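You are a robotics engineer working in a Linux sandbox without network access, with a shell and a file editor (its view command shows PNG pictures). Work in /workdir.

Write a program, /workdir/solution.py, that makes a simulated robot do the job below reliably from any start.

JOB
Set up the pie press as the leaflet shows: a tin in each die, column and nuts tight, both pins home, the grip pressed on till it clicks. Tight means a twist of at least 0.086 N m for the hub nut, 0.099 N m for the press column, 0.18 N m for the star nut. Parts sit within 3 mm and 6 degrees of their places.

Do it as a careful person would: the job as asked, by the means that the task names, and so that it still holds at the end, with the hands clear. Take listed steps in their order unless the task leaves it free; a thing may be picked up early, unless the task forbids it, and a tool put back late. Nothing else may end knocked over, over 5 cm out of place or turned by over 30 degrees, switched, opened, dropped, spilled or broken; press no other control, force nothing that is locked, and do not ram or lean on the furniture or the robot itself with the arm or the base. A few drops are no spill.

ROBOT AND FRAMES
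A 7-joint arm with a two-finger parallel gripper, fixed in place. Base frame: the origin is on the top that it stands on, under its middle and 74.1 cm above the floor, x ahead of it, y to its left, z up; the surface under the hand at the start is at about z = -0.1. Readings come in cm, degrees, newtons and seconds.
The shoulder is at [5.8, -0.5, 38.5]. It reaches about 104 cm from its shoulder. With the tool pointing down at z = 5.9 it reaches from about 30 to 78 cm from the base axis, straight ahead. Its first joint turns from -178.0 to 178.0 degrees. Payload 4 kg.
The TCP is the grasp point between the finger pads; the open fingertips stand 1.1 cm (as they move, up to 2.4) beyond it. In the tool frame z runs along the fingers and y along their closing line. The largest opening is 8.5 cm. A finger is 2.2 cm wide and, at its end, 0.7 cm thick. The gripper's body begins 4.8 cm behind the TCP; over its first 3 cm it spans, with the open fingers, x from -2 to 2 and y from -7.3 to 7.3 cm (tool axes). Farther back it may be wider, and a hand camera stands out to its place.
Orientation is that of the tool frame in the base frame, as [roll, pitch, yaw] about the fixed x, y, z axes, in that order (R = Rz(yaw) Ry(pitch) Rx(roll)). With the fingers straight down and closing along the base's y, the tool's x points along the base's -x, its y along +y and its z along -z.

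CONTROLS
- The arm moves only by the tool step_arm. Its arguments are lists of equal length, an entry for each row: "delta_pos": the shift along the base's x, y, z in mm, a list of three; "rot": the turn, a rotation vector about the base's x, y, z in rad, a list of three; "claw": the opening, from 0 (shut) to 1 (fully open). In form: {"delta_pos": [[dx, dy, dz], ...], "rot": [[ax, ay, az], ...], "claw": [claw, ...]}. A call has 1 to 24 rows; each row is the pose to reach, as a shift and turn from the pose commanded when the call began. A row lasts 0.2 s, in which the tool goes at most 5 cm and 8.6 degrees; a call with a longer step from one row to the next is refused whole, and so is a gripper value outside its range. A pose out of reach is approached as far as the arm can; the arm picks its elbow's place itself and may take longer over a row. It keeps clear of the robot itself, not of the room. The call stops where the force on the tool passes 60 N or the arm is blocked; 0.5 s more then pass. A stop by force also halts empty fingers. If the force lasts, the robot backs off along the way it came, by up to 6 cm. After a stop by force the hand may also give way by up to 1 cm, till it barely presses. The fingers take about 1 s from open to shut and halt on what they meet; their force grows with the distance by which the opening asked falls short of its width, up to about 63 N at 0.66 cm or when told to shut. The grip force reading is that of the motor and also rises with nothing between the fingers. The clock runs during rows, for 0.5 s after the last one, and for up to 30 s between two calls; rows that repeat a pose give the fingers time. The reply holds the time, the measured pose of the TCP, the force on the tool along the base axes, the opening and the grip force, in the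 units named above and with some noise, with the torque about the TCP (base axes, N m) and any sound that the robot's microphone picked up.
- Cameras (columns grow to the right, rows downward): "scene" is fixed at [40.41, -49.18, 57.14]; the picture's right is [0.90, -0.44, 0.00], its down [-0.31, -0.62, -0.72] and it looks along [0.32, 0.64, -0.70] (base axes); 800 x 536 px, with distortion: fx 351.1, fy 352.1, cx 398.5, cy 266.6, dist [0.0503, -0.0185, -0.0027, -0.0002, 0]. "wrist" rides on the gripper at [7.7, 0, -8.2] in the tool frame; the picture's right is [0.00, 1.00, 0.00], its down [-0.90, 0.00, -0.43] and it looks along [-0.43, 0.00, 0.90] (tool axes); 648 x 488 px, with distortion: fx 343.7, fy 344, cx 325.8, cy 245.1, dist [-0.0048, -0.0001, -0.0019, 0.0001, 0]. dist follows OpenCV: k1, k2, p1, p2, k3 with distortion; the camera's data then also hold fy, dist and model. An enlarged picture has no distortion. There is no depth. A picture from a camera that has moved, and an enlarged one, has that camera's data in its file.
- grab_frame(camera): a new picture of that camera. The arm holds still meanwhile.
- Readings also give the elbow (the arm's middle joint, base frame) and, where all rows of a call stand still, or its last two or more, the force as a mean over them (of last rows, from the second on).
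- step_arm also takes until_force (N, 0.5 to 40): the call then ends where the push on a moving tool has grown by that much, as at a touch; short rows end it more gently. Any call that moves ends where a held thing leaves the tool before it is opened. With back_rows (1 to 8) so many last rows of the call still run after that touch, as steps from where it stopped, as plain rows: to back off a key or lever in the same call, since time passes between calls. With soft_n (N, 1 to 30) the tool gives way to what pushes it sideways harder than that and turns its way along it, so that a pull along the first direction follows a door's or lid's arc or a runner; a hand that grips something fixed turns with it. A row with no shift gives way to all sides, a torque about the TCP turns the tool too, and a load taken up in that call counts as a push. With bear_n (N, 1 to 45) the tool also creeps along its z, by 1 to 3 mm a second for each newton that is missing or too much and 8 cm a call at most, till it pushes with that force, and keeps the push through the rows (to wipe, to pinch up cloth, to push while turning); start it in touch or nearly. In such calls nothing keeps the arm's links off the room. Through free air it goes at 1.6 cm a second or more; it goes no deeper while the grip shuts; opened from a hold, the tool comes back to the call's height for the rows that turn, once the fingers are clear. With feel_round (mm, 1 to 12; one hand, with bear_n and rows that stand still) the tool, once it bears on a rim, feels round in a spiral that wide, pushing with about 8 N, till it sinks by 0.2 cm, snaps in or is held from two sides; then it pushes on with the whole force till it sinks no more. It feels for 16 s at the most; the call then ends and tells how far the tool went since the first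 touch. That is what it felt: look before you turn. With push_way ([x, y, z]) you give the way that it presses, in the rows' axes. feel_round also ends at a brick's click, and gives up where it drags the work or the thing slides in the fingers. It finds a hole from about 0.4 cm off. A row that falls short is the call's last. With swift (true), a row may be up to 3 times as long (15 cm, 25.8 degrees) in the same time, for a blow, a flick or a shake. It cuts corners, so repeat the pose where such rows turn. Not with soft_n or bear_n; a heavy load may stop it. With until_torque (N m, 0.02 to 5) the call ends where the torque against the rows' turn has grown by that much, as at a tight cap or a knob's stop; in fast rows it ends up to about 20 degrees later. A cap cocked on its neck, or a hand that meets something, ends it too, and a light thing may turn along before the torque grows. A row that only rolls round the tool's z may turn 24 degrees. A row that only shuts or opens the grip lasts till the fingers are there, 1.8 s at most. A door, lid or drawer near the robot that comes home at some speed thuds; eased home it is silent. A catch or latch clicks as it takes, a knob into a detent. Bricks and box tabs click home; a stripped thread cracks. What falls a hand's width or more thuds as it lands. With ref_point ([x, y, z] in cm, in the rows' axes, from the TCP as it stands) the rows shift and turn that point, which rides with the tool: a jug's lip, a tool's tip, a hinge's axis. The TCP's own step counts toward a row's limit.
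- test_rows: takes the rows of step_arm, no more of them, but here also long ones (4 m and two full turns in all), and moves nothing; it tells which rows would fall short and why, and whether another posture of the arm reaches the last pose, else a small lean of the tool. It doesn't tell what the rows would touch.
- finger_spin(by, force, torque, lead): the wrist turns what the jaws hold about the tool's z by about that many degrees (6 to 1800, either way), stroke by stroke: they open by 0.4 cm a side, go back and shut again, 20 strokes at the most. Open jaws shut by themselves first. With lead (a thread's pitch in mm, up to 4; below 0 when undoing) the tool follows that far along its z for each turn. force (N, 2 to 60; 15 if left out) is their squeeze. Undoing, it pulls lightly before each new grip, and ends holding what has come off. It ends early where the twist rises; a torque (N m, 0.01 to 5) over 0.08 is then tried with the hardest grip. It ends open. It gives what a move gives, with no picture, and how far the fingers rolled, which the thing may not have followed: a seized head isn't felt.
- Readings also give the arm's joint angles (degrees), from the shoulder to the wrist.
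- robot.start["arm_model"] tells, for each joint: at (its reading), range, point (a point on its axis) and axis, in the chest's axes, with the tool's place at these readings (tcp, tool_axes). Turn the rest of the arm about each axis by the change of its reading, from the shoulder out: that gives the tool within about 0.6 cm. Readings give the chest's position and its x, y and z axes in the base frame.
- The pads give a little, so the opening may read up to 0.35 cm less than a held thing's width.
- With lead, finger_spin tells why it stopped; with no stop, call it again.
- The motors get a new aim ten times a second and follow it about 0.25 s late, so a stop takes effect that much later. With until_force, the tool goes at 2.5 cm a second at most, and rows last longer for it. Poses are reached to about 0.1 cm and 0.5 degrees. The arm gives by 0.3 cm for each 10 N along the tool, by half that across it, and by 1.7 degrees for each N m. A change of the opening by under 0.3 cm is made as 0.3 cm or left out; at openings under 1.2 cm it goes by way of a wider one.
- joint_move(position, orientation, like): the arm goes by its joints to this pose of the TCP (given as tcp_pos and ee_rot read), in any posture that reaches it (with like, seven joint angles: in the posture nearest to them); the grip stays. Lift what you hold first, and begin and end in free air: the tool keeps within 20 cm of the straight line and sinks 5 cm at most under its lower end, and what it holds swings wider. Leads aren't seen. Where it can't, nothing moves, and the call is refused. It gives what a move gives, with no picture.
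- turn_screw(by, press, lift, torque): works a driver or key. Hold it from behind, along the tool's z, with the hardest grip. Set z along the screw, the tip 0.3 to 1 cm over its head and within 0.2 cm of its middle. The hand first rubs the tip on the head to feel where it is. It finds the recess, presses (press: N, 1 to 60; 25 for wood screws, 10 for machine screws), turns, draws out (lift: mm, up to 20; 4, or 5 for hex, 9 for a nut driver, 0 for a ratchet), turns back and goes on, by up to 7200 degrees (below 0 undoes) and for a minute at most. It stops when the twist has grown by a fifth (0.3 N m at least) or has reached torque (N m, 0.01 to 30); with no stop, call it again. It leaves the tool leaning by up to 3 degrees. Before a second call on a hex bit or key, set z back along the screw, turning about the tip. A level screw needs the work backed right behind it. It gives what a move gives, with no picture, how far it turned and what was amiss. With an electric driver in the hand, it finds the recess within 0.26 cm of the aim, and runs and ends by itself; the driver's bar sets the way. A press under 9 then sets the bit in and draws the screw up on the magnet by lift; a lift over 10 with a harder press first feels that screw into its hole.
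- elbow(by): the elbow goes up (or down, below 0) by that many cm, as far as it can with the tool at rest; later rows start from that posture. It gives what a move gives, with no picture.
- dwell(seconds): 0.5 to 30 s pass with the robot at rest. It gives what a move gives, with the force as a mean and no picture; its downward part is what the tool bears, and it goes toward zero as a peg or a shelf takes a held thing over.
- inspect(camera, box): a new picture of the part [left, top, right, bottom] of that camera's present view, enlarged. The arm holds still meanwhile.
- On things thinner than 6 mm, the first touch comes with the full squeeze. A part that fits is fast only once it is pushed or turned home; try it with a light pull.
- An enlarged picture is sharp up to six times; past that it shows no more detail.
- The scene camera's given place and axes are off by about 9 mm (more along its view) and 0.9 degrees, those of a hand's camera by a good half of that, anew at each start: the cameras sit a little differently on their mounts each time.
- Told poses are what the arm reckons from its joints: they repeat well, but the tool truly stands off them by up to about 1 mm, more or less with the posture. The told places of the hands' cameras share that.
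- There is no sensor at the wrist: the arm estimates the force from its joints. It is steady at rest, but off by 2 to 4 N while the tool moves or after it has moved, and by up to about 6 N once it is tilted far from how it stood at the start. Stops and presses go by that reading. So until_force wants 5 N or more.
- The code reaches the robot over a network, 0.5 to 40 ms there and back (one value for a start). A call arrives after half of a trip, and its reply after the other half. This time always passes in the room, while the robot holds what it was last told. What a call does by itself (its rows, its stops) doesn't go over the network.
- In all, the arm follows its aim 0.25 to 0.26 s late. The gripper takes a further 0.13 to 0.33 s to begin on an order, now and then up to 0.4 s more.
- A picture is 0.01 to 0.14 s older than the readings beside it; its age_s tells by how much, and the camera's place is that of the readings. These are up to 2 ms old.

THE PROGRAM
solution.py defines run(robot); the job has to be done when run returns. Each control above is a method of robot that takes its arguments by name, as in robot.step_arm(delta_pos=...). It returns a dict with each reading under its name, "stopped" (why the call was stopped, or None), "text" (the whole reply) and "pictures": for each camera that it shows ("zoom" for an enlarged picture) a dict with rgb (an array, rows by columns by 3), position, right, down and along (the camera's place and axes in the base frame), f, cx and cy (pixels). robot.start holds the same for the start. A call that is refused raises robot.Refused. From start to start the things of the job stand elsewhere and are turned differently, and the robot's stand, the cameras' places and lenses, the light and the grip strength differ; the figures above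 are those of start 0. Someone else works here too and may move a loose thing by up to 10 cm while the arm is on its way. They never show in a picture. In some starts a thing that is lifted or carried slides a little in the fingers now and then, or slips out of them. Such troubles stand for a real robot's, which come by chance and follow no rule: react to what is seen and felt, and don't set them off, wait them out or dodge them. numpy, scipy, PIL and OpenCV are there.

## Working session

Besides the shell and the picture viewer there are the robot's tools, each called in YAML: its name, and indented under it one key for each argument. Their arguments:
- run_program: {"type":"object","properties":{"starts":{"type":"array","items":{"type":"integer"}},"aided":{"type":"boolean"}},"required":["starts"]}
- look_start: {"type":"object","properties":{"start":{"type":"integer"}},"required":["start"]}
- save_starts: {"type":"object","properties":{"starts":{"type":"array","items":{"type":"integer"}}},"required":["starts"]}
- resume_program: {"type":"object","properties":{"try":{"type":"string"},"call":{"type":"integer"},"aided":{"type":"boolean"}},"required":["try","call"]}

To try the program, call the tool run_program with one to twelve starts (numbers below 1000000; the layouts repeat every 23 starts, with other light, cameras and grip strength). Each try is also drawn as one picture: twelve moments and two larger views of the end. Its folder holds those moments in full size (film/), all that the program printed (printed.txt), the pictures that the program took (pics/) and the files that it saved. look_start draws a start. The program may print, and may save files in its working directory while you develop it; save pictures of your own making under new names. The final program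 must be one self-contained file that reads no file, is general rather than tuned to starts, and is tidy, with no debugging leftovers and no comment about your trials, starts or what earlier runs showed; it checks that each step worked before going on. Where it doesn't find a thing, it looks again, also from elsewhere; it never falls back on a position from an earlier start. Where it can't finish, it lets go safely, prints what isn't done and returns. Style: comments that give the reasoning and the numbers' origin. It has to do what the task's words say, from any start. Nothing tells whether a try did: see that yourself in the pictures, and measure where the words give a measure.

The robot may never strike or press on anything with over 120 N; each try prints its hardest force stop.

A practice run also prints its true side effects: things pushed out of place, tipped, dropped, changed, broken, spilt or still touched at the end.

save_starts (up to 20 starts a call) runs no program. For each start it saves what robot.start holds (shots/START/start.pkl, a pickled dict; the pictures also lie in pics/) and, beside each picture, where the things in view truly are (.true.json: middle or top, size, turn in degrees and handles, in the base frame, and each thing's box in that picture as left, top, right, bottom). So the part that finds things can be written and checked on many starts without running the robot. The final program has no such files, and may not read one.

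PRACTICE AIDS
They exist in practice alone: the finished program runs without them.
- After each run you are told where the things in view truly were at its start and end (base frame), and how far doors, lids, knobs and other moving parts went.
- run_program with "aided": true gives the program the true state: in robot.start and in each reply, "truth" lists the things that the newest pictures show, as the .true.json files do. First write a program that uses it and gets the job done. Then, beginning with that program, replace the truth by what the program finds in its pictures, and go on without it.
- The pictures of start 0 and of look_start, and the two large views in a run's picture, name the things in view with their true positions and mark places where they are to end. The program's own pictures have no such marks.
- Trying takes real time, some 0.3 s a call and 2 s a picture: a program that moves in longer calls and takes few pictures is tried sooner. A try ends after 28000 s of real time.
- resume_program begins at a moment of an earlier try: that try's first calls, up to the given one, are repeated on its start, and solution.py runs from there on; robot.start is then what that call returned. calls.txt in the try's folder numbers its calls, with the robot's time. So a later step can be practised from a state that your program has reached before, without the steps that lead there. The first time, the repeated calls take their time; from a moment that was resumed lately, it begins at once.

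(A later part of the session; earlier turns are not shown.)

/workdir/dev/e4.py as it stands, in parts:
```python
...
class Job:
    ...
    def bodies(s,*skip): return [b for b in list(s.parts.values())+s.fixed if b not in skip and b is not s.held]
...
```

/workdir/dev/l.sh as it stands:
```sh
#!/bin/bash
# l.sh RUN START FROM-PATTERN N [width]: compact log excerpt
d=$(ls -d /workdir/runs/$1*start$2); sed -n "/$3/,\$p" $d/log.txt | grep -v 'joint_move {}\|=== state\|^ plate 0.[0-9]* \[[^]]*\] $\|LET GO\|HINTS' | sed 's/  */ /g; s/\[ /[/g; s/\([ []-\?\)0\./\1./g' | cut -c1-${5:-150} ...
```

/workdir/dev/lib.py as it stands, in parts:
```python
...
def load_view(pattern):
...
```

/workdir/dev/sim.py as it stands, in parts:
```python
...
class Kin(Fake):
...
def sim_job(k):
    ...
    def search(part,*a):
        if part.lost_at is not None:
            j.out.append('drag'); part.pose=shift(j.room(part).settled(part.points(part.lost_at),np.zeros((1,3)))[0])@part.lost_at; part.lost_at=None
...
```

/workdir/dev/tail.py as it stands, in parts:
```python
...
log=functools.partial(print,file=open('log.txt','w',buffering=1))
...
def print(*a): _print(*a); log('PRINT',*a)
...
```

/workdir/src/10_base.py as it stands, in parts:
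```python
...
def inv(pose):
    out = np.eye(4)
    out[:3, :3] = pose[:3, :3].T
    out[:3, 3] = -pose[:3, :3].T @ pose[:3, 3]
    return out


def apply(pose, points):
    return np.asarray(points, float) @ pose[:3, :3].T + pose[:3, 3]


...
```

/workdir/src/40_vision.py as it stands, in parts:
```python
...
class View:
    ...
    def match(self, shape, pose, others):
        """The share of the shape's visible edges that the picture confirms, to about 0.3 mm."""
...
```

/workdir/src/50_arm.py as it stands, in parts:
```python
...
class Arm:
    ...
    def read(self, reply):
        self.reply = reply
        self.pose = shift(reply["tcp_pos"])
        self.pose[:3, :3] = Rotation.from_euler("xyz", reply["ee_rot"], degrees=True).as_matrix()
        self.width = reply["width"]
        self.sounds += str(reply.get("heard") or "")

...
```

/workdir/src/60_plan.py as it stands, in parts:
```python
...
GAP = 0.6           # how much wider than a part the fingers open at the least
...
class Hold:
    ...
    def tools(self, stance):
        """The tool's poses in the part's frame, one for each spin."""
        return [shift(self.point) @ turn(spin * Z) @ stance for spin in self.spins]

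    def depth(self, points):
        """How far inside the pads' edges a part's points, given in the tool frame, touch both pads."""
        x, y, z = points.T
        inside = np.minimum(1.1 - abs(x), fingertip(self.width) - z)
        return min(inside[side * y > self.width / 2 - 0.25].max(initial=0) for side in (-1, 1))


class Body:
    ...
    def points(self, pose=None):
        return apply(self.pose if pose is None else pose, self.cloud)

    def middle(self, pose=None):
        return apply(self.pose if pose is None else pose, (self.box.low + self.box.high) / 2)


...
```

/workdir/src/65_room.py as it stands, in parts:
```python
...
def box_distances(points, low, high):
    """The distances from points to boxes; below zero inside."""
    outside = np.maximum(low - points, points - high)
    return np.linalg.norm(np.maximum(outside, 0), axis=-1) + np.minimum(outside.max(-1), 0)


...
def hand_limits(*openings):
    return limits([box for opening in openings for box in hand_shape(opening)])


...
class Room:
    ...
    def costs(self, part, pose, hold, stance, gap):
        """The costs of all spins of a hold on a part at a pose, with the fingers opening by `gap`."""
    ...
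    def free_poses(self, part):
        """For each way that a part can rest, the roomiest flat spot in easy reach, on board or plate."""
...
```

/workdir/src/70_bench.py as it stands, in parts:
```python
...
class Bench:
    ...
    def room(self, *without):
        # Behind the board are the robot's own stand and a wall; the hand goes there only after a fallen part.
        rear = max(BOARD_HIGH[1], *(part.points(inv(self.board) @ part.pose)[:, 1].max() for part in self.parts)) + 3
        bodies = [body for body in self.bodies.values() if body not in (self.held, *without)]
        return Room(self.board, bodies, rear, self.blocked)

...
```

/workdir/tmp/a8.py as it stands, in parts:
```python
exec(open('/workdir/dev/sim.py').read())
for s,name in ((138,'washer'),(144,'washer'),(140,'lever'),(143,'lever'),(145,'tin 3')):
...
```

View /workdir/runs/031_start139/film.png

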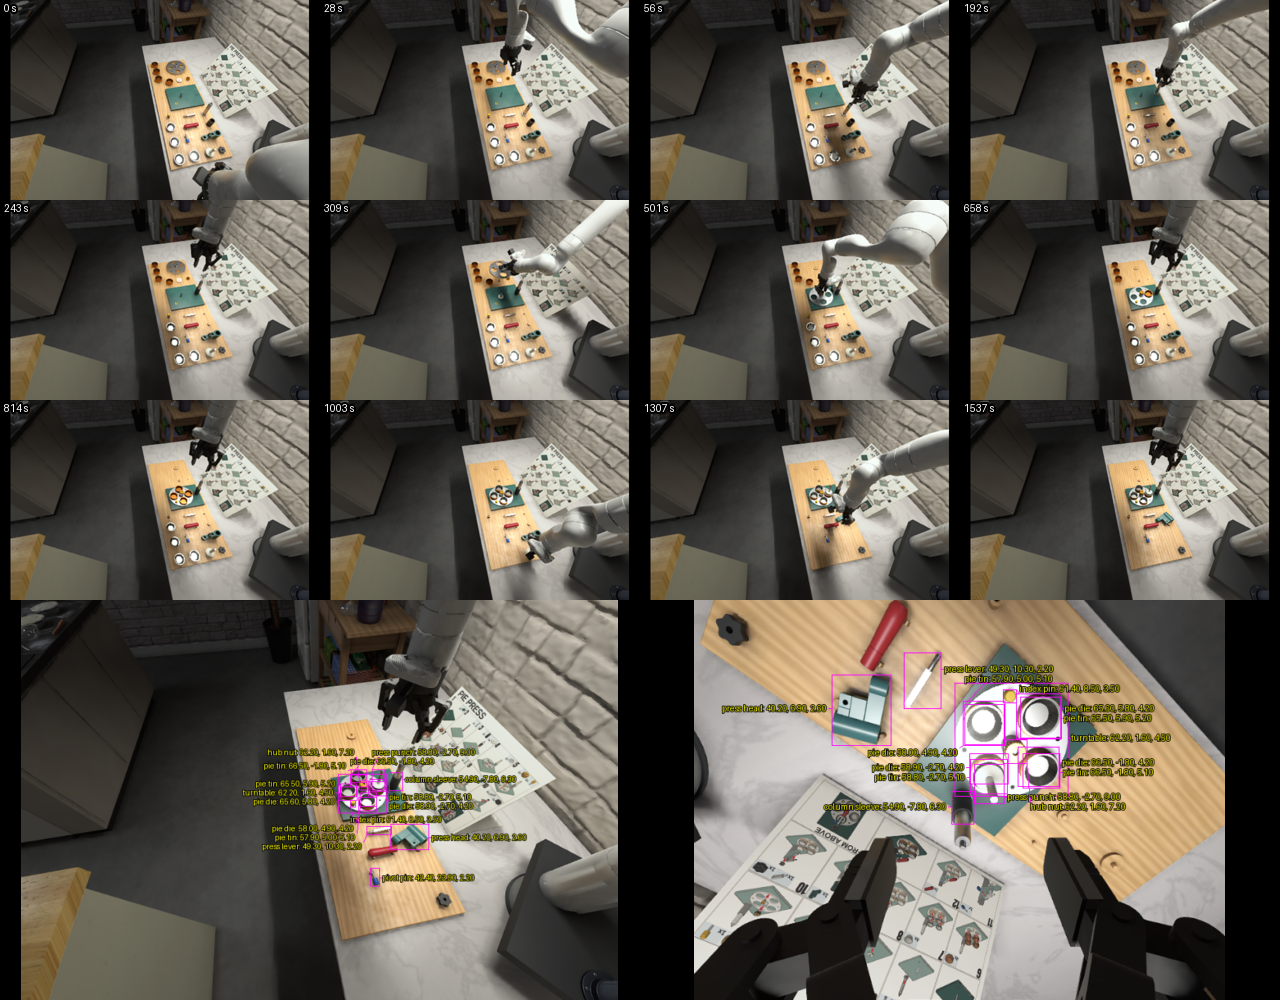

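```bash
cd /workdir && echo "## 141"; dev/l.sh 031 141 'injected drop hub nut' 50 140 | grep -v '^ visit\|^ s[0-9]* \(die\|tin\|head\|grip\|lever\|punch\|star\|pivot\|index\)'; echo "## 143"; dev/l.sh 031 143 'injected drop tin 1' 32 140
```

```text
## 141
NOTE injected drop hub nut row 4
PRINT Setback at the hub nut: the hub nut is not in the fingers.
SEARCH hub nut call 330 lost [-6.15 4.25 5.56] ax[. . 1.]
 g62 [-17. 12. .55] [.61 .55 .54 .49] [-18.28 19.87 .34] ax[-.14 .88 .45] cpu 4
 x63 .31 
 x64 .32 
 g65 [-23. 35. 22.97] [.67 .64 .62 .58] [-15.16 35.71 22.04] ax[.18 -.98 -.01] cpu 4
 x66 .28 
 x67 .3 
 g68 [-6.15 4.25 . ] [.47 .45 .43 .43] [-1.15 -.33 5.52] ax[-.1 .44 .89] cpu 4
 x69 .56 
 FOUND hub nut [-.05 -.01 3.21] ax[-.08 .1 .99] 
take hub nut hold 2 lean 7 twist -4 cost 6.9 load .77 call 349
 s70 hub nut [.51, .65] [.11 -.01 -. -. -. -.19] WIDE [.16 -.09 .08 -7.51 2.22 -.1 ] 
PRINT Setback at the hub nut: the hub nut is not in the fingers.
SEARCH hub nut call 367 lost [-.19 -.06 3.3 ] ax[-. -.01 1. ]
 g72 [-17. 12. -.45] [.64 .61 .56 .54] [-18.28 19.74 .34] ax[-.14 .89 .42] cpu 4
 x73 .32 
 x74 .38 
 g75 [-23. 35. 22.97] [.67 .64 .6 .59] [-26.63 28.59 -1.44] ax[.38 -.92 .02] cpu 4
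 x76 .39 
 x77 .27 
 g78 [-.19 -.06 . ] [.65 .59 .49 .47] [-.13 -.34 3.98] ax[.06 .04 1. ] cpu 4
 x79 .52 
 FOUND hub nut [-.01 -.03 3.17] ax[-.11 .13 .99] 
take hub nut hold 2 lean 10 twist 7 cost 7.0 load .77 call 386
 s80 hub nut [.48, .64] [.04 . -. . . -.49] WIDE [.16 -.1 .14 -9.61 1.67 .42] 
PRINT Setback at the hub nut: the hub nut is not in the fingers.
SEARCH hub nut call 404 lost [-.19 -.08 3.3 ] ax[-. -. 1.]
 g82 [-17. 12. -.45] [.63 .54 .53 .48] [-18.26 19.78 .32] ax[-.14 .89 .43] cpu 4
 x83 .3 
 x84 .32 
 g85 [-23. 35. 22.97] [.71 .67 .65 .6 ] [-26.59 28.49 -2. ] ax[.91 .38 -.14] cpu 4
 x86 .44 
 x87 .31 
 g88 [-.19 -.08 . ] [.67 .55 .49 .47] [-.09 -.27 3.64] ax[.08 .14 .99] cpu 4
 x89 .47 
 x90 .48 
 g91 [. . 5.45] [.73 .68 .57 .56] [-.07 -.21 3.84] ax[. .01 1. ] cpu 4
 x92 .45 
 x93 .54 
 FOUND hub nut [-.09 .08 3.15] ax[.03 -.09 1. ] 
NOTE drag hub nut [-.09 .08 3.15] ax[.03 -.09 1. ] call 433
 wipe [-1.65 1.45 . ] lean 5 went [-.44 .32 .01] [-.8, 1.7, .6] [-5.0, 21.5, 9.6]
SEARCH hub nut call 439 lost [-1.74 1.53 3.15] ax[.03 -.09 1. ]
 g95 [-17. 12. -.45] [.55 .53 .51 .5 ] [-17.22 21.3 1.42] ax[.63 -.73 -.26] cpu 4
 x96 .42 
 x97 .3 
 g98 [-23. 35. 22.97] [.68 .65 .6 .59] [-26.46 28.5 -1.82] ax[.97 .21 -.12] cpu 4
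 x99 .49 
## 143
NOTE injected drop tin 1 row 9
PRINT Setback at the tin 1: the tin 1 is not in the fingers.
 !moved 634 pie tin [13.07 -5.64 -.67] 180 -69.0
SEARCH tin 1 call 636 lost [4.2 1.73 8.75] ax[-. -. 1.]
 g129 [21. -12. -1.17] [.6 .57 .53 .51] [22.29 -3.75 3.18] ax[-.99 .02 .1 ] T[-9.22 -1.89 -3.85] tilt 180 yaw -69.0 cpu 5
 x130 .26 T[-9.21 -1.78 -4.02] tilt 180 yaw -69.0 
 x131 .28 T[-9.56 -2.27 -1.9 ] tilt 180 yaw -69.0 
 g132 [11. -3. -1.25] [.62 .55 .53 .47] [13.13 -5.47 -.43] ax[.03 .12 -.99] T[-.06 -.17 -.24] tilt 180 yaw -69.0 cpu 5
 x133 .89 T[-.03 -.02 .01] tilt 180 yaw -69.0 snapped
 FOUND tin 1 [13.1 -5.61 -.67] ax[-. . -1.] T[-.03 -.02 -. ] tilt 180 yaw -69.0
 visit lever
 s134 lever [.72, .75] [.05 .06 . . . .25] T[.03 -.02 -.02] tilt 90 yaw 140.0
 visit tin 3
 s135 tin 3 [.81, .88] [.1 .09 . . . -.16] WIDE [.1 .1 .06 -.49 .22 -3.75] T[-.05 -.01 -.06] tilt 0 yaw 140.0
NOTE drag tin 1 [13.1 -5.61 -.67] ax[-. . -1.] call 654
 wipe [1.8 -1.27 . ] lean 0 went [1.55 -1.24 -.03] [-1.4, 1.5, .0] [-.3, -1.2, 7.0]
SEARCH tin 1 call 660 lost [14.9 -6.89 -.67] ax[-. . -1.]
 !moved 667 pie tin [14.8 -6.93 -.67] 180 -69.0
 g137 [20. -12. -1.25] [.94 .93 .93 .93] [14.78 -6.88 -.61] ax[-. .01 -1. ] T[.02 -.05 -.06] tilt 180 yaw -69.0 cpu 4
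 x138 .88 T[-. -.09 -. ] tilt 180 yaw -69.0 snapped
 FOUND tin 1 [14.8 -6.84 -.67] ax[-. -. -1.] T[-. -.09 -. ] tilt 180 yaw -69.0
NOTE drag tin 1 [14.8 -6.84 -.67] ax[-. -. -1.] call 674
 wipe [2.06 -.76 . ] lean 0 went [1.89 -.86 -.01] [1.5, .8, .7] [1.8, .2, 7.5]
SEARCH tin 1 call 680 lost [16.86 -7.61 -.67] ax[-. -. -1.]
 !moved 687 pie tin [16.79 -7.62 -.67] 180 -69.0
 g140 [20. -12. -1.25] [.93 .93 .93 .93] [16.8 -7.64 -.59] ax[-.01 .01 -1. ] T[-.01 .02 -.08] tilt 180 yaw -69.0 cpu 4
 x141 .91 T[-.02 -.01 -.02] tilt 180 yaw -69.0 snapped
 FOUND tin 1 [16.81 -7.61 -.67] ax[-. . -1.] T[-.02 -.01 -. ] tilt 180 yaw -69.0
NOTE drag tin 1 [16.81 -7.61 -.67] ax[-. . -1.] call 694
 wipe [1.8 -1.27 . ] lean 0 went [1.57 -1.31 . ] [.6, .7, -.7] [1.2, -.1, 7.3]
SEARCH tin 1 call 700 lost [18.6 -8.88 -.67] ax[-. . -1.]
 !moved 707 pie tin [18.52 -8.91 -.67] 180 -69.0
```

```bash
cd /workdir && cat dev/m.py; grep HINTS runs/031_start141/log.txt | tail -6 | cut -c1-200; python3 dev/m.py 031 141/o061 141/o068 141/o069 141/o065 141/o062 141/o070
```

```text
# m.py RUN o001 o002 ... ; an argument with a slash is RUN/pattern
import sys,cv2,numpy as np,glob
fs=[f for a in sys.argv[2:] for f in sorted(glob.glob(f'/workdir/runs/{sys.argv[1]}*{a}*' if '/' in a else f'/workdir/runs/{sys.argv[1]}*/{a}*'))]
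ims=[cv2.resize(cv2.imread(f),(540,406),interpolation=cv2.INTER_AREA) for f in fs]
for im,f in zip(ims,fs): cv2.putText(im,'/'.join(f.split('/')[3:]),(4,16),0,.55,(0,255,255),1,cv2.LINE_AA)
n=3 if len(ims)>4 or len(ims)==3 else min(2,len(ims))
while len(ims)%n: ims.append(ims[0]*0)
cv2.imwrite('/workdir/tmp/v.png',np.vstack([np.hstack(ims[i:i+n]) for i in range(0,len(ims),n)]))
 HINTS81 [-17.  12.  -0.]0.70 [-23.  35.  23.]0.34 [-27.  29.  -3.]0.28
 HINTS94 [-17.  12.  -0.]0.70 [-23.  35.  23.]0.34 [-27.  29.  -3.]0.28
 HINTS103 [-17.  12.  -0.]0.70 [-23.  35.  23.]0.34 [-27.  29.  -3.]0.29
 HINTS115 [-17.  12.  -0.]0.69 [-28.  29.   0.]0.33 [-23.  35.  23.]0.33
 HINTS116 [-17.  12.  -0.]0.69 [-28.  29.   0.]0.33 [-23.  35.  23.]0.33
 HINTS117 [-17.  12.  -0.]0.69 [-28.  29.   0.]0.33 [-23.  35.  23.]0.33
```

View /workdir/tmp/v.png

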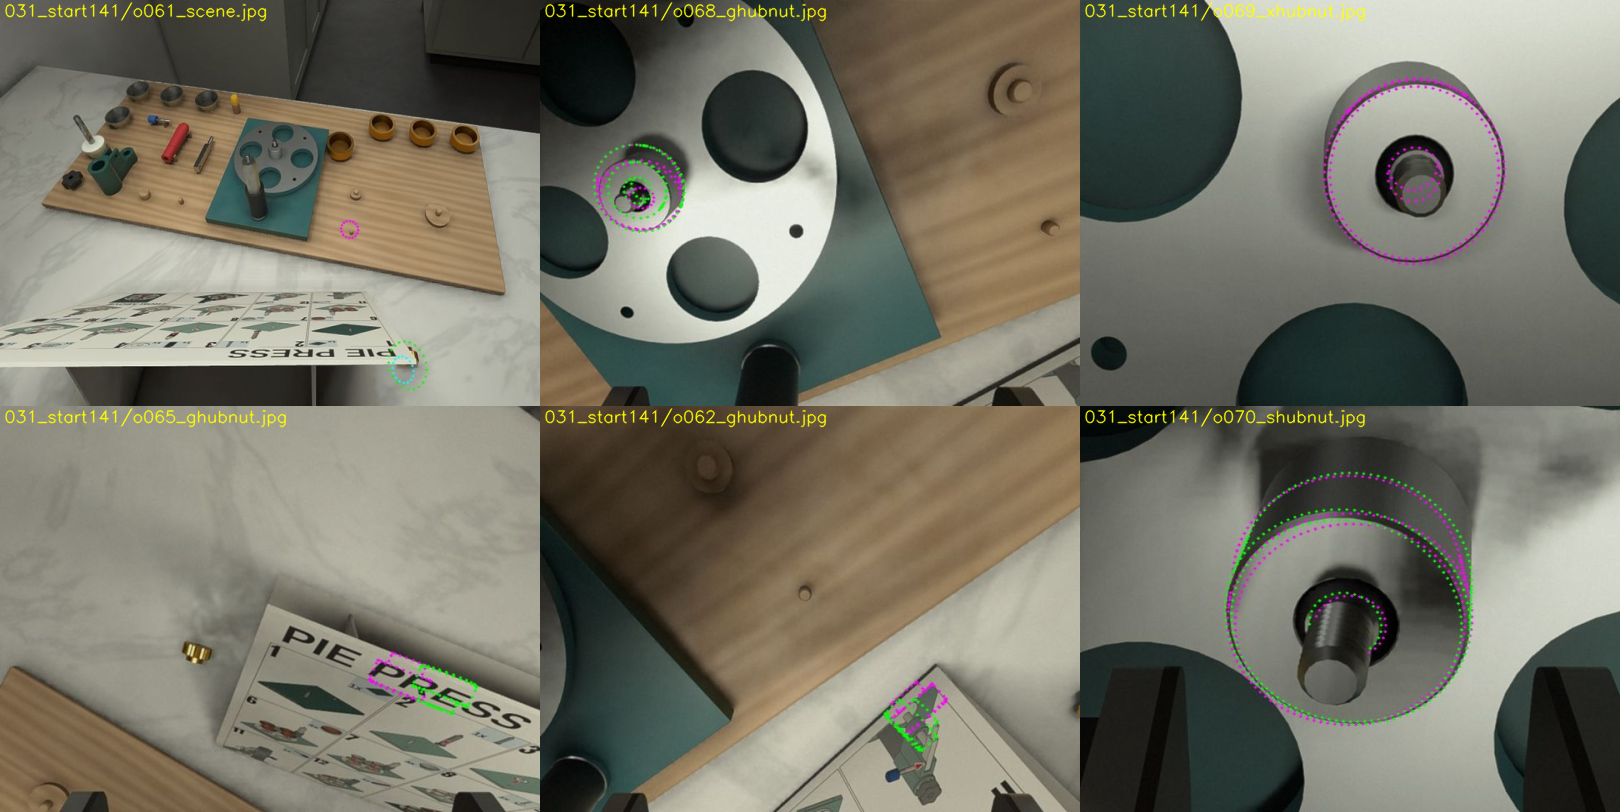

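```bash
cd /workdir && python3 - <<'E'
import glob,re
from collections import defaultdict
D=defaultdict(list)
for d in sorted(glob.glob('runs/03[01]*')):
    L=open(d+'/log.txt').read().split('\n')
    for i,l in enumerate(L):
        if l.startswith(' FOUND'):
            x=L[i-1].split(); name=re.match(r' FOUND ([a-z ]+)',l)[1].strip()
            if not x[0].startswith('x'): continue
            m=re.search(r' T\[(.*?)\]',l); e=max(abs(float(v)) for v in m[1].split()) if m else None
            D[name].append((float(x[1]),'?' if e is None else 'BAD' if e>.5 else ''))
for n,v in D.items(): print(n,len(v),' '.join(f'{a:.2f}{b}'[1:] for a,b in sorted(v)[:14]), '| bad:',[a for a,b in v if b=='BAD'])
E
echo "## 147"; dev/l.sh 031 147 'injected drop pivot' 200 150 | grep -v '^ visit\|^ s[0-9]* \(die\|tin\|head\|grip\|lever\|punch\|star\|index\)\|^  [gx]\|elbow' | head -40
```

```text
column 31 .51? .52? .55? .56? .59? .63? .63? .63? .66? .66? .66? .67? .68? .68? | bad: []
sleeve 15 .63 .65 .69 .70 .71 .73 .77 .77 .78 .82 .83 .84 .84 .85 | bad: []
washer 20 .62 .68 .69 .69 .71 .72 .73 .73 .75 .77 .77 .78 .78 .79 | bad: []
turntable 13 .83 .86 .86 .88 .88 .89 .90 .90 .90 .92 .92 .93 .94 | bad: []
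hub nut 17 .52? .54? .54? .56? .60? .61? .61? .62? .62? .63? .63? .64? .64? .64? | bad: []
index pin 18 .54 .56BAD .60 .62BAD .66BAD .68 .69 .73 .74 .75 .79 .79 .80 .80 | bad: [0.56, 0.66, 0.62]
die 30 .62 .65 .68 .69 .70 .70 .71 .71 .71 .71 .72 .73 .74 .74 | bad: []
punch 20 .58 .60 .61 .62 .65 .65 .66 .68 .70 .71 .71 .75 .76 .77 | bad: []
head 23 .68 .70 .70 .70 .71 .71 .72 .72 .72 .73 .74 .74 .74 .74 | bad: []
lever 43 .51 .52 .52 .55 .56 .59 .61 .62 .65 .65 .65 .66 .66 .67 | bad: []
star nut 12 .62? .64? .64? .66? .68? .69? .70? .70? .71? .73? .74? .74? | bad: []
pivot pin 24 .51BAD .52 .52BAD .53BAD .53BAD .54BAD .54BAD .55BAD .59 .60 .64 .71 .72 .73 | bad: [0.53, 0.52, 0.51, 0.54, 0.53, 0.55, 0.54]
tin 62 .52 .60 .68 .69 .71 .72 .73 .73 .74 .76 .76 .76 .77 .77 | bad: []
grip 14 .71? .71? .74? .75? .75? .76? .77? .77? .81? .81? .82? .83? .84? .87? | bad: []
## 147
NOTE injected drop pivot pin row 0
PRINT Setback at the pivot pin: the pivot pin is not in the fingers.
 !moved 1053 pivot pin [25.55 51.65 -2.49] 90 -112.0
SEARCH pivot pin call 1055 lost [24.6 -2.7 4.15] ax[1. .03 . ]
 g214 [31. -4. -1.25] [.57 .56 .53 .52] [24.68 -5.29 2.14] ax[.33 .93 -.16] T[.87 56.94 -4.63] tilt 90 yaw -112.0 cpu 3
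 x215 .27 T[1.42 56.79 -3.37] tilt 90 yaw -112.0 
 x216 .28 T[1.23 53.14 -3.91] tilt 90 yaw -112.0 
 g217 [24.6 -2.7 . ] [.55 .55 .55 .55] [23.53 -1.26 2.31] ax[-.12 .88 .46] T[2.02 52.91 -4.8 ] tilt 90 yaw -112.0 cpu 2
 x218 .27 T[1.97 53.42 -6.14] tilt 90 yaw -112.0 
 x219 .34 T[2.23 50.77 -4.08] tilt 90 yaw -112.0 
 g220 [31. -4. -1.25] [.48 .47 .47 .46] [24.11 -.74 2.69] ax[-.12 .99 -.01] T[1.44 52.39 -5.18] tilt 90 yaw -112.0 cpu 3
 x221 .37 T[1.77 52.32 -2.55] tilt 90 yaw -112.0 
 x222 .3 T[1.34 56.89 -5.22] tilt 90 yaw -112.0 
 g223 [33.54 5.3 . ] [.47 .46 .42 .42] [26.23 4.32 .75] ax[-.35 -.78 .53] T[-.68 47.33 -3.24] tilt 90 yaw -112.0 cpu 2
 x224 .18 T[-.02 47.05 -1.61] tilt 90 yaw -112.0 
 x225 .38 T[-17.31 44.71 .34] tilt 90 yaw -112.0 
 g226 [16.59 6.25 . ] [.6 .52 .49 .48] [22.9 2.23 -.13] ax[.02 .93 -.37] T[2.65 49.42 -2.36] tilt 90 yaw -112.0 cpu 2
 x227 .46 T[2.7 49.4 -2.47] tilt 90 yaw -112.0 
 x228 .2 T[3.81 50.93 -2.61] tilt 90 yaw -112.0 
 g229 [24.6 -2.7 . ] [.51 .46 .46 .43] [28.06 -4.84 1.25] ax[-.68 -.3 -.66] T[-2.51 56.49 -3.74] tilt 90 yaw -112.0 cpu 3
 x230 .39 T[-3.28 57.04 -1.85] tilt 90 yaw -112.0 
 x231 .28 T[3.12 52. -4.56] tilt 90 yaw -112.0 
 g232 [32.6 -11.64 . ] [.58 .53 .52 .51] [30.81 -6.83 1.53] ax[-.71 -.36 .61] T[-5.26 58.48 -4.03] tilt 90 yaw -112.0 cpu 2
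 x233 .2 T[-4.8 57.6 -2.12] tilt 90 yaw -112.0 
 x234 .26 T[-3.66 57.71 -3.48] tilt 90 yaw -112.0 
 g235 [15.65 -10.7 . ] [.64 .53 .53 .53] [7.13 -9.56 -.29] ax[.98 .03 -.21] T[18.42 61.21 -2.2 ] tilt 90 yaw -112.0 cpu 3
 x236 .3 T[18.73 60.88 -.95] tilt 90 yaw -112.0 
 x237 .31 T[13. 63.09 -1.14] tilt 90 yaw -112.0 
 g238 [25.54 14.25 . ] [.51 .5 .48 .47] [22.79 12.46 .24] ax[.55 -.84 -.03] T[2.76 39.19 -2.73] tilt 90 yaw -112.0 cpu 3
 x239 .29 T[2.48 38.96 -1.87] tilt 90 yaw -112.0 
 x240 .28 T[2.18 38.63 -1.1 ] tilt 90 yaw -112.0 
 g241 [41.54 -3.64 . ] [.47 .46 .44 .43] [40.41 -1.19 1.22] ax[1. -.07 -.06] T[-14.86 52.84 -3.71] tilt 90 yaw -112.0 cpu 2
 x242 .22 T[-14.71 52.12 -1.34] tilt 90 yaw -112.0 
 x243 .28 T[-16.67 46.29 -3.08] tilt 90 yaw -112.0 
 g244 [7.65 -1.76 . ] [.49 .49 .49 .48] [1.93 -.58 5.59] ax[.36 -.82 -.45] T[23.62 52.23 -8.08] tilt 90 yaw -112.0 cpu 3
 x245 .32 T[23.53 52.27 -8.21] tilt 90 yaw -112.0 
 x246 .32 T[23.7 50.77 -8.46] tilt 90 yaw -112.0 
 g247 [23.65 -19.64 . ] [.54 .47 .45 .43] [30.54 -18.42 -4.47] ax[-.93 .09 -.35] T[-5. 70.07 1.98] tilt 90 yaw -112.0 cpu 2
 x248 .3 T[-4.7 70.26 1.18] tilt 90 yaw -112.0 
 x249 .38 T[3.86 70.34 .9 ] tilt 90 yaw -112.0 
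```

```bash
cd /workdir && echo "## 136"; dev/l.sh 031 136 'injected drop pivot' 300 150 | grep -v '^ visit\|^ s[0-9]* \(die\|tin\|head\|punch\|star\|index\)\|^  [gx]\|elbow\|head at' | head -70
```

```text
## 136
NOTE injected drop pivot pin row 3
PRINT Setback at the pivot pin: the pivot pin is not in the fingers.
 !moved 1115 pivot pin [24.02 -1.89 .45] 138 -25.0
SEARCH pivot pin call 1117 lost [20.1 -.04 4.21] ax[.99 -.11 -.01]
 g222 [24. -2. .51] [.7 .69 .63 .58] [23.68 -1.56 .08] ax[.86 -.37 -.35] T[.34 -.33 .38] tilt 138 yaw -25.0 cpu 2
 x223 .51 T[.22 .03 .69] tilt 138 yaw -25.0 
 x224 .25 T[1.21 -2.31 -2.38] tilt 138 yaw -25.0 
 g225 [30. -6. 1.11] [.73 .68 .61 .59] [23.97 -1.82 .45] ax[.72 -.22 -.65] T[.04 -.07 .01] tilt 138 yaw -25.0 cpu 2
 x226 .76 T[-.05 -.03 -.01] tilt 138 yaw -25.0 
 FOUND pivot pin [24.06 -1.86 .46] ax[.65 -.14 -.74] T[-.05 -.03 -.01] tilt 138 yaw -25.0
 s227 grip [.79, .8] [.01 .03 . -. . .18] 
NOTE move over grip [22.57 -.25 .01] ax[-. -1. .] -> [37.5 -7.5 -.57] ax[-.05 -1. .03]
take grip hold 1 lean 10 twist 30 cost 7.9 load .68 call 1139
 s228 grip [.73, .77] [.03 .04 . -. -. .07] 
 gripped 2.27 60.5 [-.8, .2, 2.4] [29 56 27 101 -47 42 75]
 !moved 1147 pivot pin [25.7 -2.26 .75] 180 -33.0
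 h229 grip [.78, .78] [-.04 . . . .11 .02] 
NOTE injected drop grip row 2
PRINT Setback at the pivot pin: the grip is not in the fingers.
 !moved 1159 pivot pin [22.35 1.72 -1.05] 90 -125.0
 s231 grip [.21, .32] [.42 .29 . -. . .51] NONE [-.6 -.67 .06 2.35 1.49 1.39] 
 s232 grip [.22, .32] [.38 -.39 . . -. 1.98] NONE [.68 .49 -.43 .41 -1.18 -.51] 
 s233 grip [.17, .18] [.07 .27 . . . .43] NONE [.19 .63 -.09 3.37 -3.35 -2.38] 
SEARCH grip call 1171 lost [22.58 -.3 .01] ax[. -1. .]
 g235 [21. -. -1.25] [.75 .74 .73 .73] [26.02 -1.82 -.58] ax[-.32 -.95 .04] cpu 2
 x236 .75 
 FOUND grip [26.04 -1.77 -.65] ax[-.31 -.95 .03] 
NOTE move over pivot pin [24.06 -1.86 .46] ax[.65 -.14 -.74] -> [19.5 -10.5 -.95] ax[.05 1. . ]
take pivot pin hold 4 lean 40 twist -62 cost 13.1 load .58 call 1184
 s237 pivot pin [.22, .53] [.53 .2 -. -. -. 1.89] WIDE [.81 .31 .01 7.11 2.61 -4.21] T[-1.33 4.36 -1.52] tilt 90 yaw -125.0
PRINT Setback at the pivot pin: the pivot pin is not in the fingers.
SEARCH pivot pin call 1204 lost [23.68 -2.64 .47] ax[.72 -.23 -.65]
 g239 [21. -. -1.25] [.79 .79 .72 .64] [22.34 1.71 -.96] ax[.99 .12 -.01] T[.01 .01 -.09] tilt 90 yaw -125.0 cpu 2
 x240 .8 T[-.01 -.03 -.03] tilt 90 yaw -125.0 snapped
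 FOUND pivot pin [22.35 1.75 -.95] ax[.99 .12 -. ] T[-.01 -.03 -.1 ] tilt 90 yaw -125.0
 s241 grip [.7, .73] [.01 -.01 -. . -. .04] 
NOTE move over grip [26.04 -1.77 -.65] ax[-.31 -.95 .03] -> [37.5 -7.5 -.57] ax[-.05 -1. .03]
take grip hold 1 lean 3 twist 6 cost 3.9 load .66 call 1214
 s242 grip [.67, .72] [-. -.02 -. . -. -.2 ] 
 gripped 2.24 58.9 [-1.9, .8, 3.3] [38 53 24 110 -53 28 55]
 h243 grip [.71, .71, .7] [.03 .03 .02 . . -.03] 
 h244 grip [.74, .75, .74] [. -.01 .02 -. -.23 .05] 
 push [.08 .04 .01] dF [3.69 2.26 .53] 2.24 58.0 call 1225
take pivot pin hold 3 lean 2 twist 37 cost 7.7 load .66 call 1227
 s245 pivot pin [.87] [.06 .02 -. -. -. .08] T[.02 .02 -.1 ] tilt 90 yaw -125.0
 gripped 5.01 64.8 [.1, 1.3, 1.0] [34 54 23 108 -41 27 73]
 h246 pivot pin [.84] [-. .02 .02 -.02 -. .05] T[-.06 .02 -.03] tilt 90 yaw -126.0
 h247 pivot pin [.83] [.02 -.01 .02 . -. .03] T[-.02 -.03 .01] tilt 90 yaw -133.0
 push [.01 .11 4.19] STOP dF [-1.59 1.25 -7.02] 5.01 65.4 call 1242
 !moved 1243 press punch [-.98 5.5 6.65] 4 97.0
 !moved 1243 press head [-.61 8.81 10.15] 1 128.0
 !moved 1243 press lever [-1.34 5.3 12.15] 90 -55.0
 h249 pivot pin [.85] [-.04 .02 .01 . -. .03] T[-.01 -.02 -.03] tilt 89 yaw -135.0
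 h250 pivot pin [.87] [. .01 .01 .01 -. .01] T[.02 -. -.07] tilt 90 yaw -132.0
 push [-.01 -.09 4.52] STOP dF [-3.67 3.81 -11.51] 5.01 64.9 call 1249
 h252 pivot pin [.86] [-. .01 .01 . -. .02] T[-.02 .01 -. ] tilt 90 yaw -143.0
 h253 pivot pin [.87] [.01 . .01 -. -. .02] T[-.04 -.02 -.02] tilt 90 yaw -140.0
 push [.01 .07 4.52] STOP dF [-3.59 2.88 -11.47] 5.01 65.6 call 1256
 h255 pivot pin [.88] [-.03 -.01 . .02 . -. ] T[-.08 -.03 .06] tilt 89 yaw -143.0
 h256 pivot pin [.88] [-. -.01 . .01 -. . ] T[-.05 -.04 .01] tilt 91 yaw -140.0
 push [-.06 .05 4.53] STOP dF [-2.5 1.79 -10.32] 5.01 65.2 call 1263
 h258 pivot pin [.85] [-.01 -.01 .01 . -. .02] T[-.01 -.08 .02] tilt 90 yaw -143.0
 h259 pivot pin [.86] [.01 -.01 .02 -. -. .02] T[-.03 -.08 .08] tilt 91 yaw -140.0
 push [.02 .02 4.56] STOP dF [-4.59 2.47 -10.72] 5.01 65.4 call 1270
 h261 pivot pin [.88] [.02 .04 .01 .03 . -.02] T[-.03 -.02 .02] tilt 90 yaw -143.0
 h262 pivot pin [.86] [-.03 -.03 .01 -. -. .03] T[.05 -.05 .02] tilt 90 yaw -141.0
 push [.02 .02 4.53] STOP dF [-3.92 .59 -11.12] 5.01 65.4 call 1277
 h264 pivot pin [.88] [-.03 -. .01 .02 . -. ] T[-.05 -.07 .12] tilt 89 yaw -143.0
 h265 pivot pin [.89] [-.01 -.01 .01 .02 -. .01] T[-. -.1 .06] tilt 90 yaw -141.0
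 push [. -.02 4.53] STOP dF [-4.5 2.08 -12.49] 5.01 65.3 call 1285
```

```bash
cd /workdir && cat > tmp/a9.py <<'E'
exec(open('/workdir/dev/sim.py').read())
v,_,o=load_view(sorted(glob.glob(f'/workdir/runs/031*143/v*scene*'))[-1][14:]); j=sim_job(1); j.board,j.bodies,j.fixed_to_press=o.board,o.bodies,o.fixed_to_press; p=j.bodies['tin 1']
print(apply(inv(j.board),p.middle()),p.pose[:3,2]); r=j.room(p)
stops=r.free_poses(p)
for h in p.holds:
    for st in h.stances:
        lean=np.degrees(np.arccos(-st[2,2]))
        d=h.depth(p.points(inv(h.tools(st)[0]))); low,high=hand_limits(h.width+.8)[:,:,None]; g=box_distances(p.points(inv(h.tools(st)[0])),low,high).min()
        c=r.costs(p,p.pose,h,st,GAP).min()
        if lean>80: print(p.holds.index(h),round(lean),'depth %.2f gap %.2f'%(d,g),'%.1f'%c,[round(r.costs(p,s,h,st,GAP).min()) if r.costs(p,s,h,st,GAP).min()<99 else '-' for s in stops])
E
python3 tmp/a9.py | tr -d "'"; ls runs/031_start142/o*x*lever* | tail -2;  dev/l.sh 031 142 'injected drop lever' 100 150 | grep 'FOUND\|PRINT' | head -5
```

```text
[ 21.15 -11.48  -0.67] [ 0.  0. -1.]
1 90 depth 1.08 gap 0.25 inf [-, 2, 4, 1, 1, 1, 1, 1, 1, -]
1 90 depth 1.08 gap 0.25 inf [-, 1, 1, 1, 1, 2, 4, 1, 1, -]
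1 105 depth 0.95 gap 0.25 inf [-, 2, 4, 2, 1, 1, 1, 1, 1, -]
1 105 depth 0.92 gap 0.25 inf [-, 1, 1, 1, 1, 2, 5, 2, 1, -]
1 120 depth 0.80 gap 0.25 inf [-, 3, 5, 3, 3, 2, 2, 2, 3, -]
1 120 depth 0.92 gap 0.25 inf [-, 2, 2, 2, 3, 3, 5, 3, 3, -]
1 135 depth 0.92 gap 0.25 inf [-, -, -, 3, 4, 5, -, 6, 6, -]
1 135 depth 0.74 gap 0.25 inf [-, -, -, 4, 4, 4, 3, 4, 4, -]
1 150 depth 0.88 gap 0.25 inf [-, -, -, 9, -, -, -, -, -, -]
1 150 depth 0.76 gap 0.25 inf [-, -, -, 8, 5, 6, 5, 6, 5, -]
1 165 depth 0.81 gap 0.25 inf [-, -, -, -, -, -, -, -, -, -]
1 165 depth 0.75 gap 0.25 inf [-, -, -, -, -, -, -, -, -, -]
1 180 depth 0.73 gap 0.25 inf [-, -, -, -, -, -, -, -, -, -]
2 135 depth 0.00 gap 0.64 inf [-, -, -, -, -, -, -, -, -, -]
2 135 depth 0.00 gap 0.66 inf [-, -, -, -, -, -, -, -, -, -]
runs/031_start142/o201_xlever.jpg
runs/031_start142/o213_xlever.jpg
PRINT Setback at the lever: the lever is not in the fingers.
 FOUND lever [3.74 6.28 2. ] ax[. . 1.] T[.1 .01 -. ] tilt 89 yaw 127.0
 FOUND tin 4 [5.61 -.39 3.58] ax[-.53 .75 .39] T[.1 -.04 .02] tilt 67 yaw -38.0
PRINT Setback at the lever: the tin 4 is out of its place.
PRINT Setback at the tin 4: the lever is in the way and can't be taken.
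```

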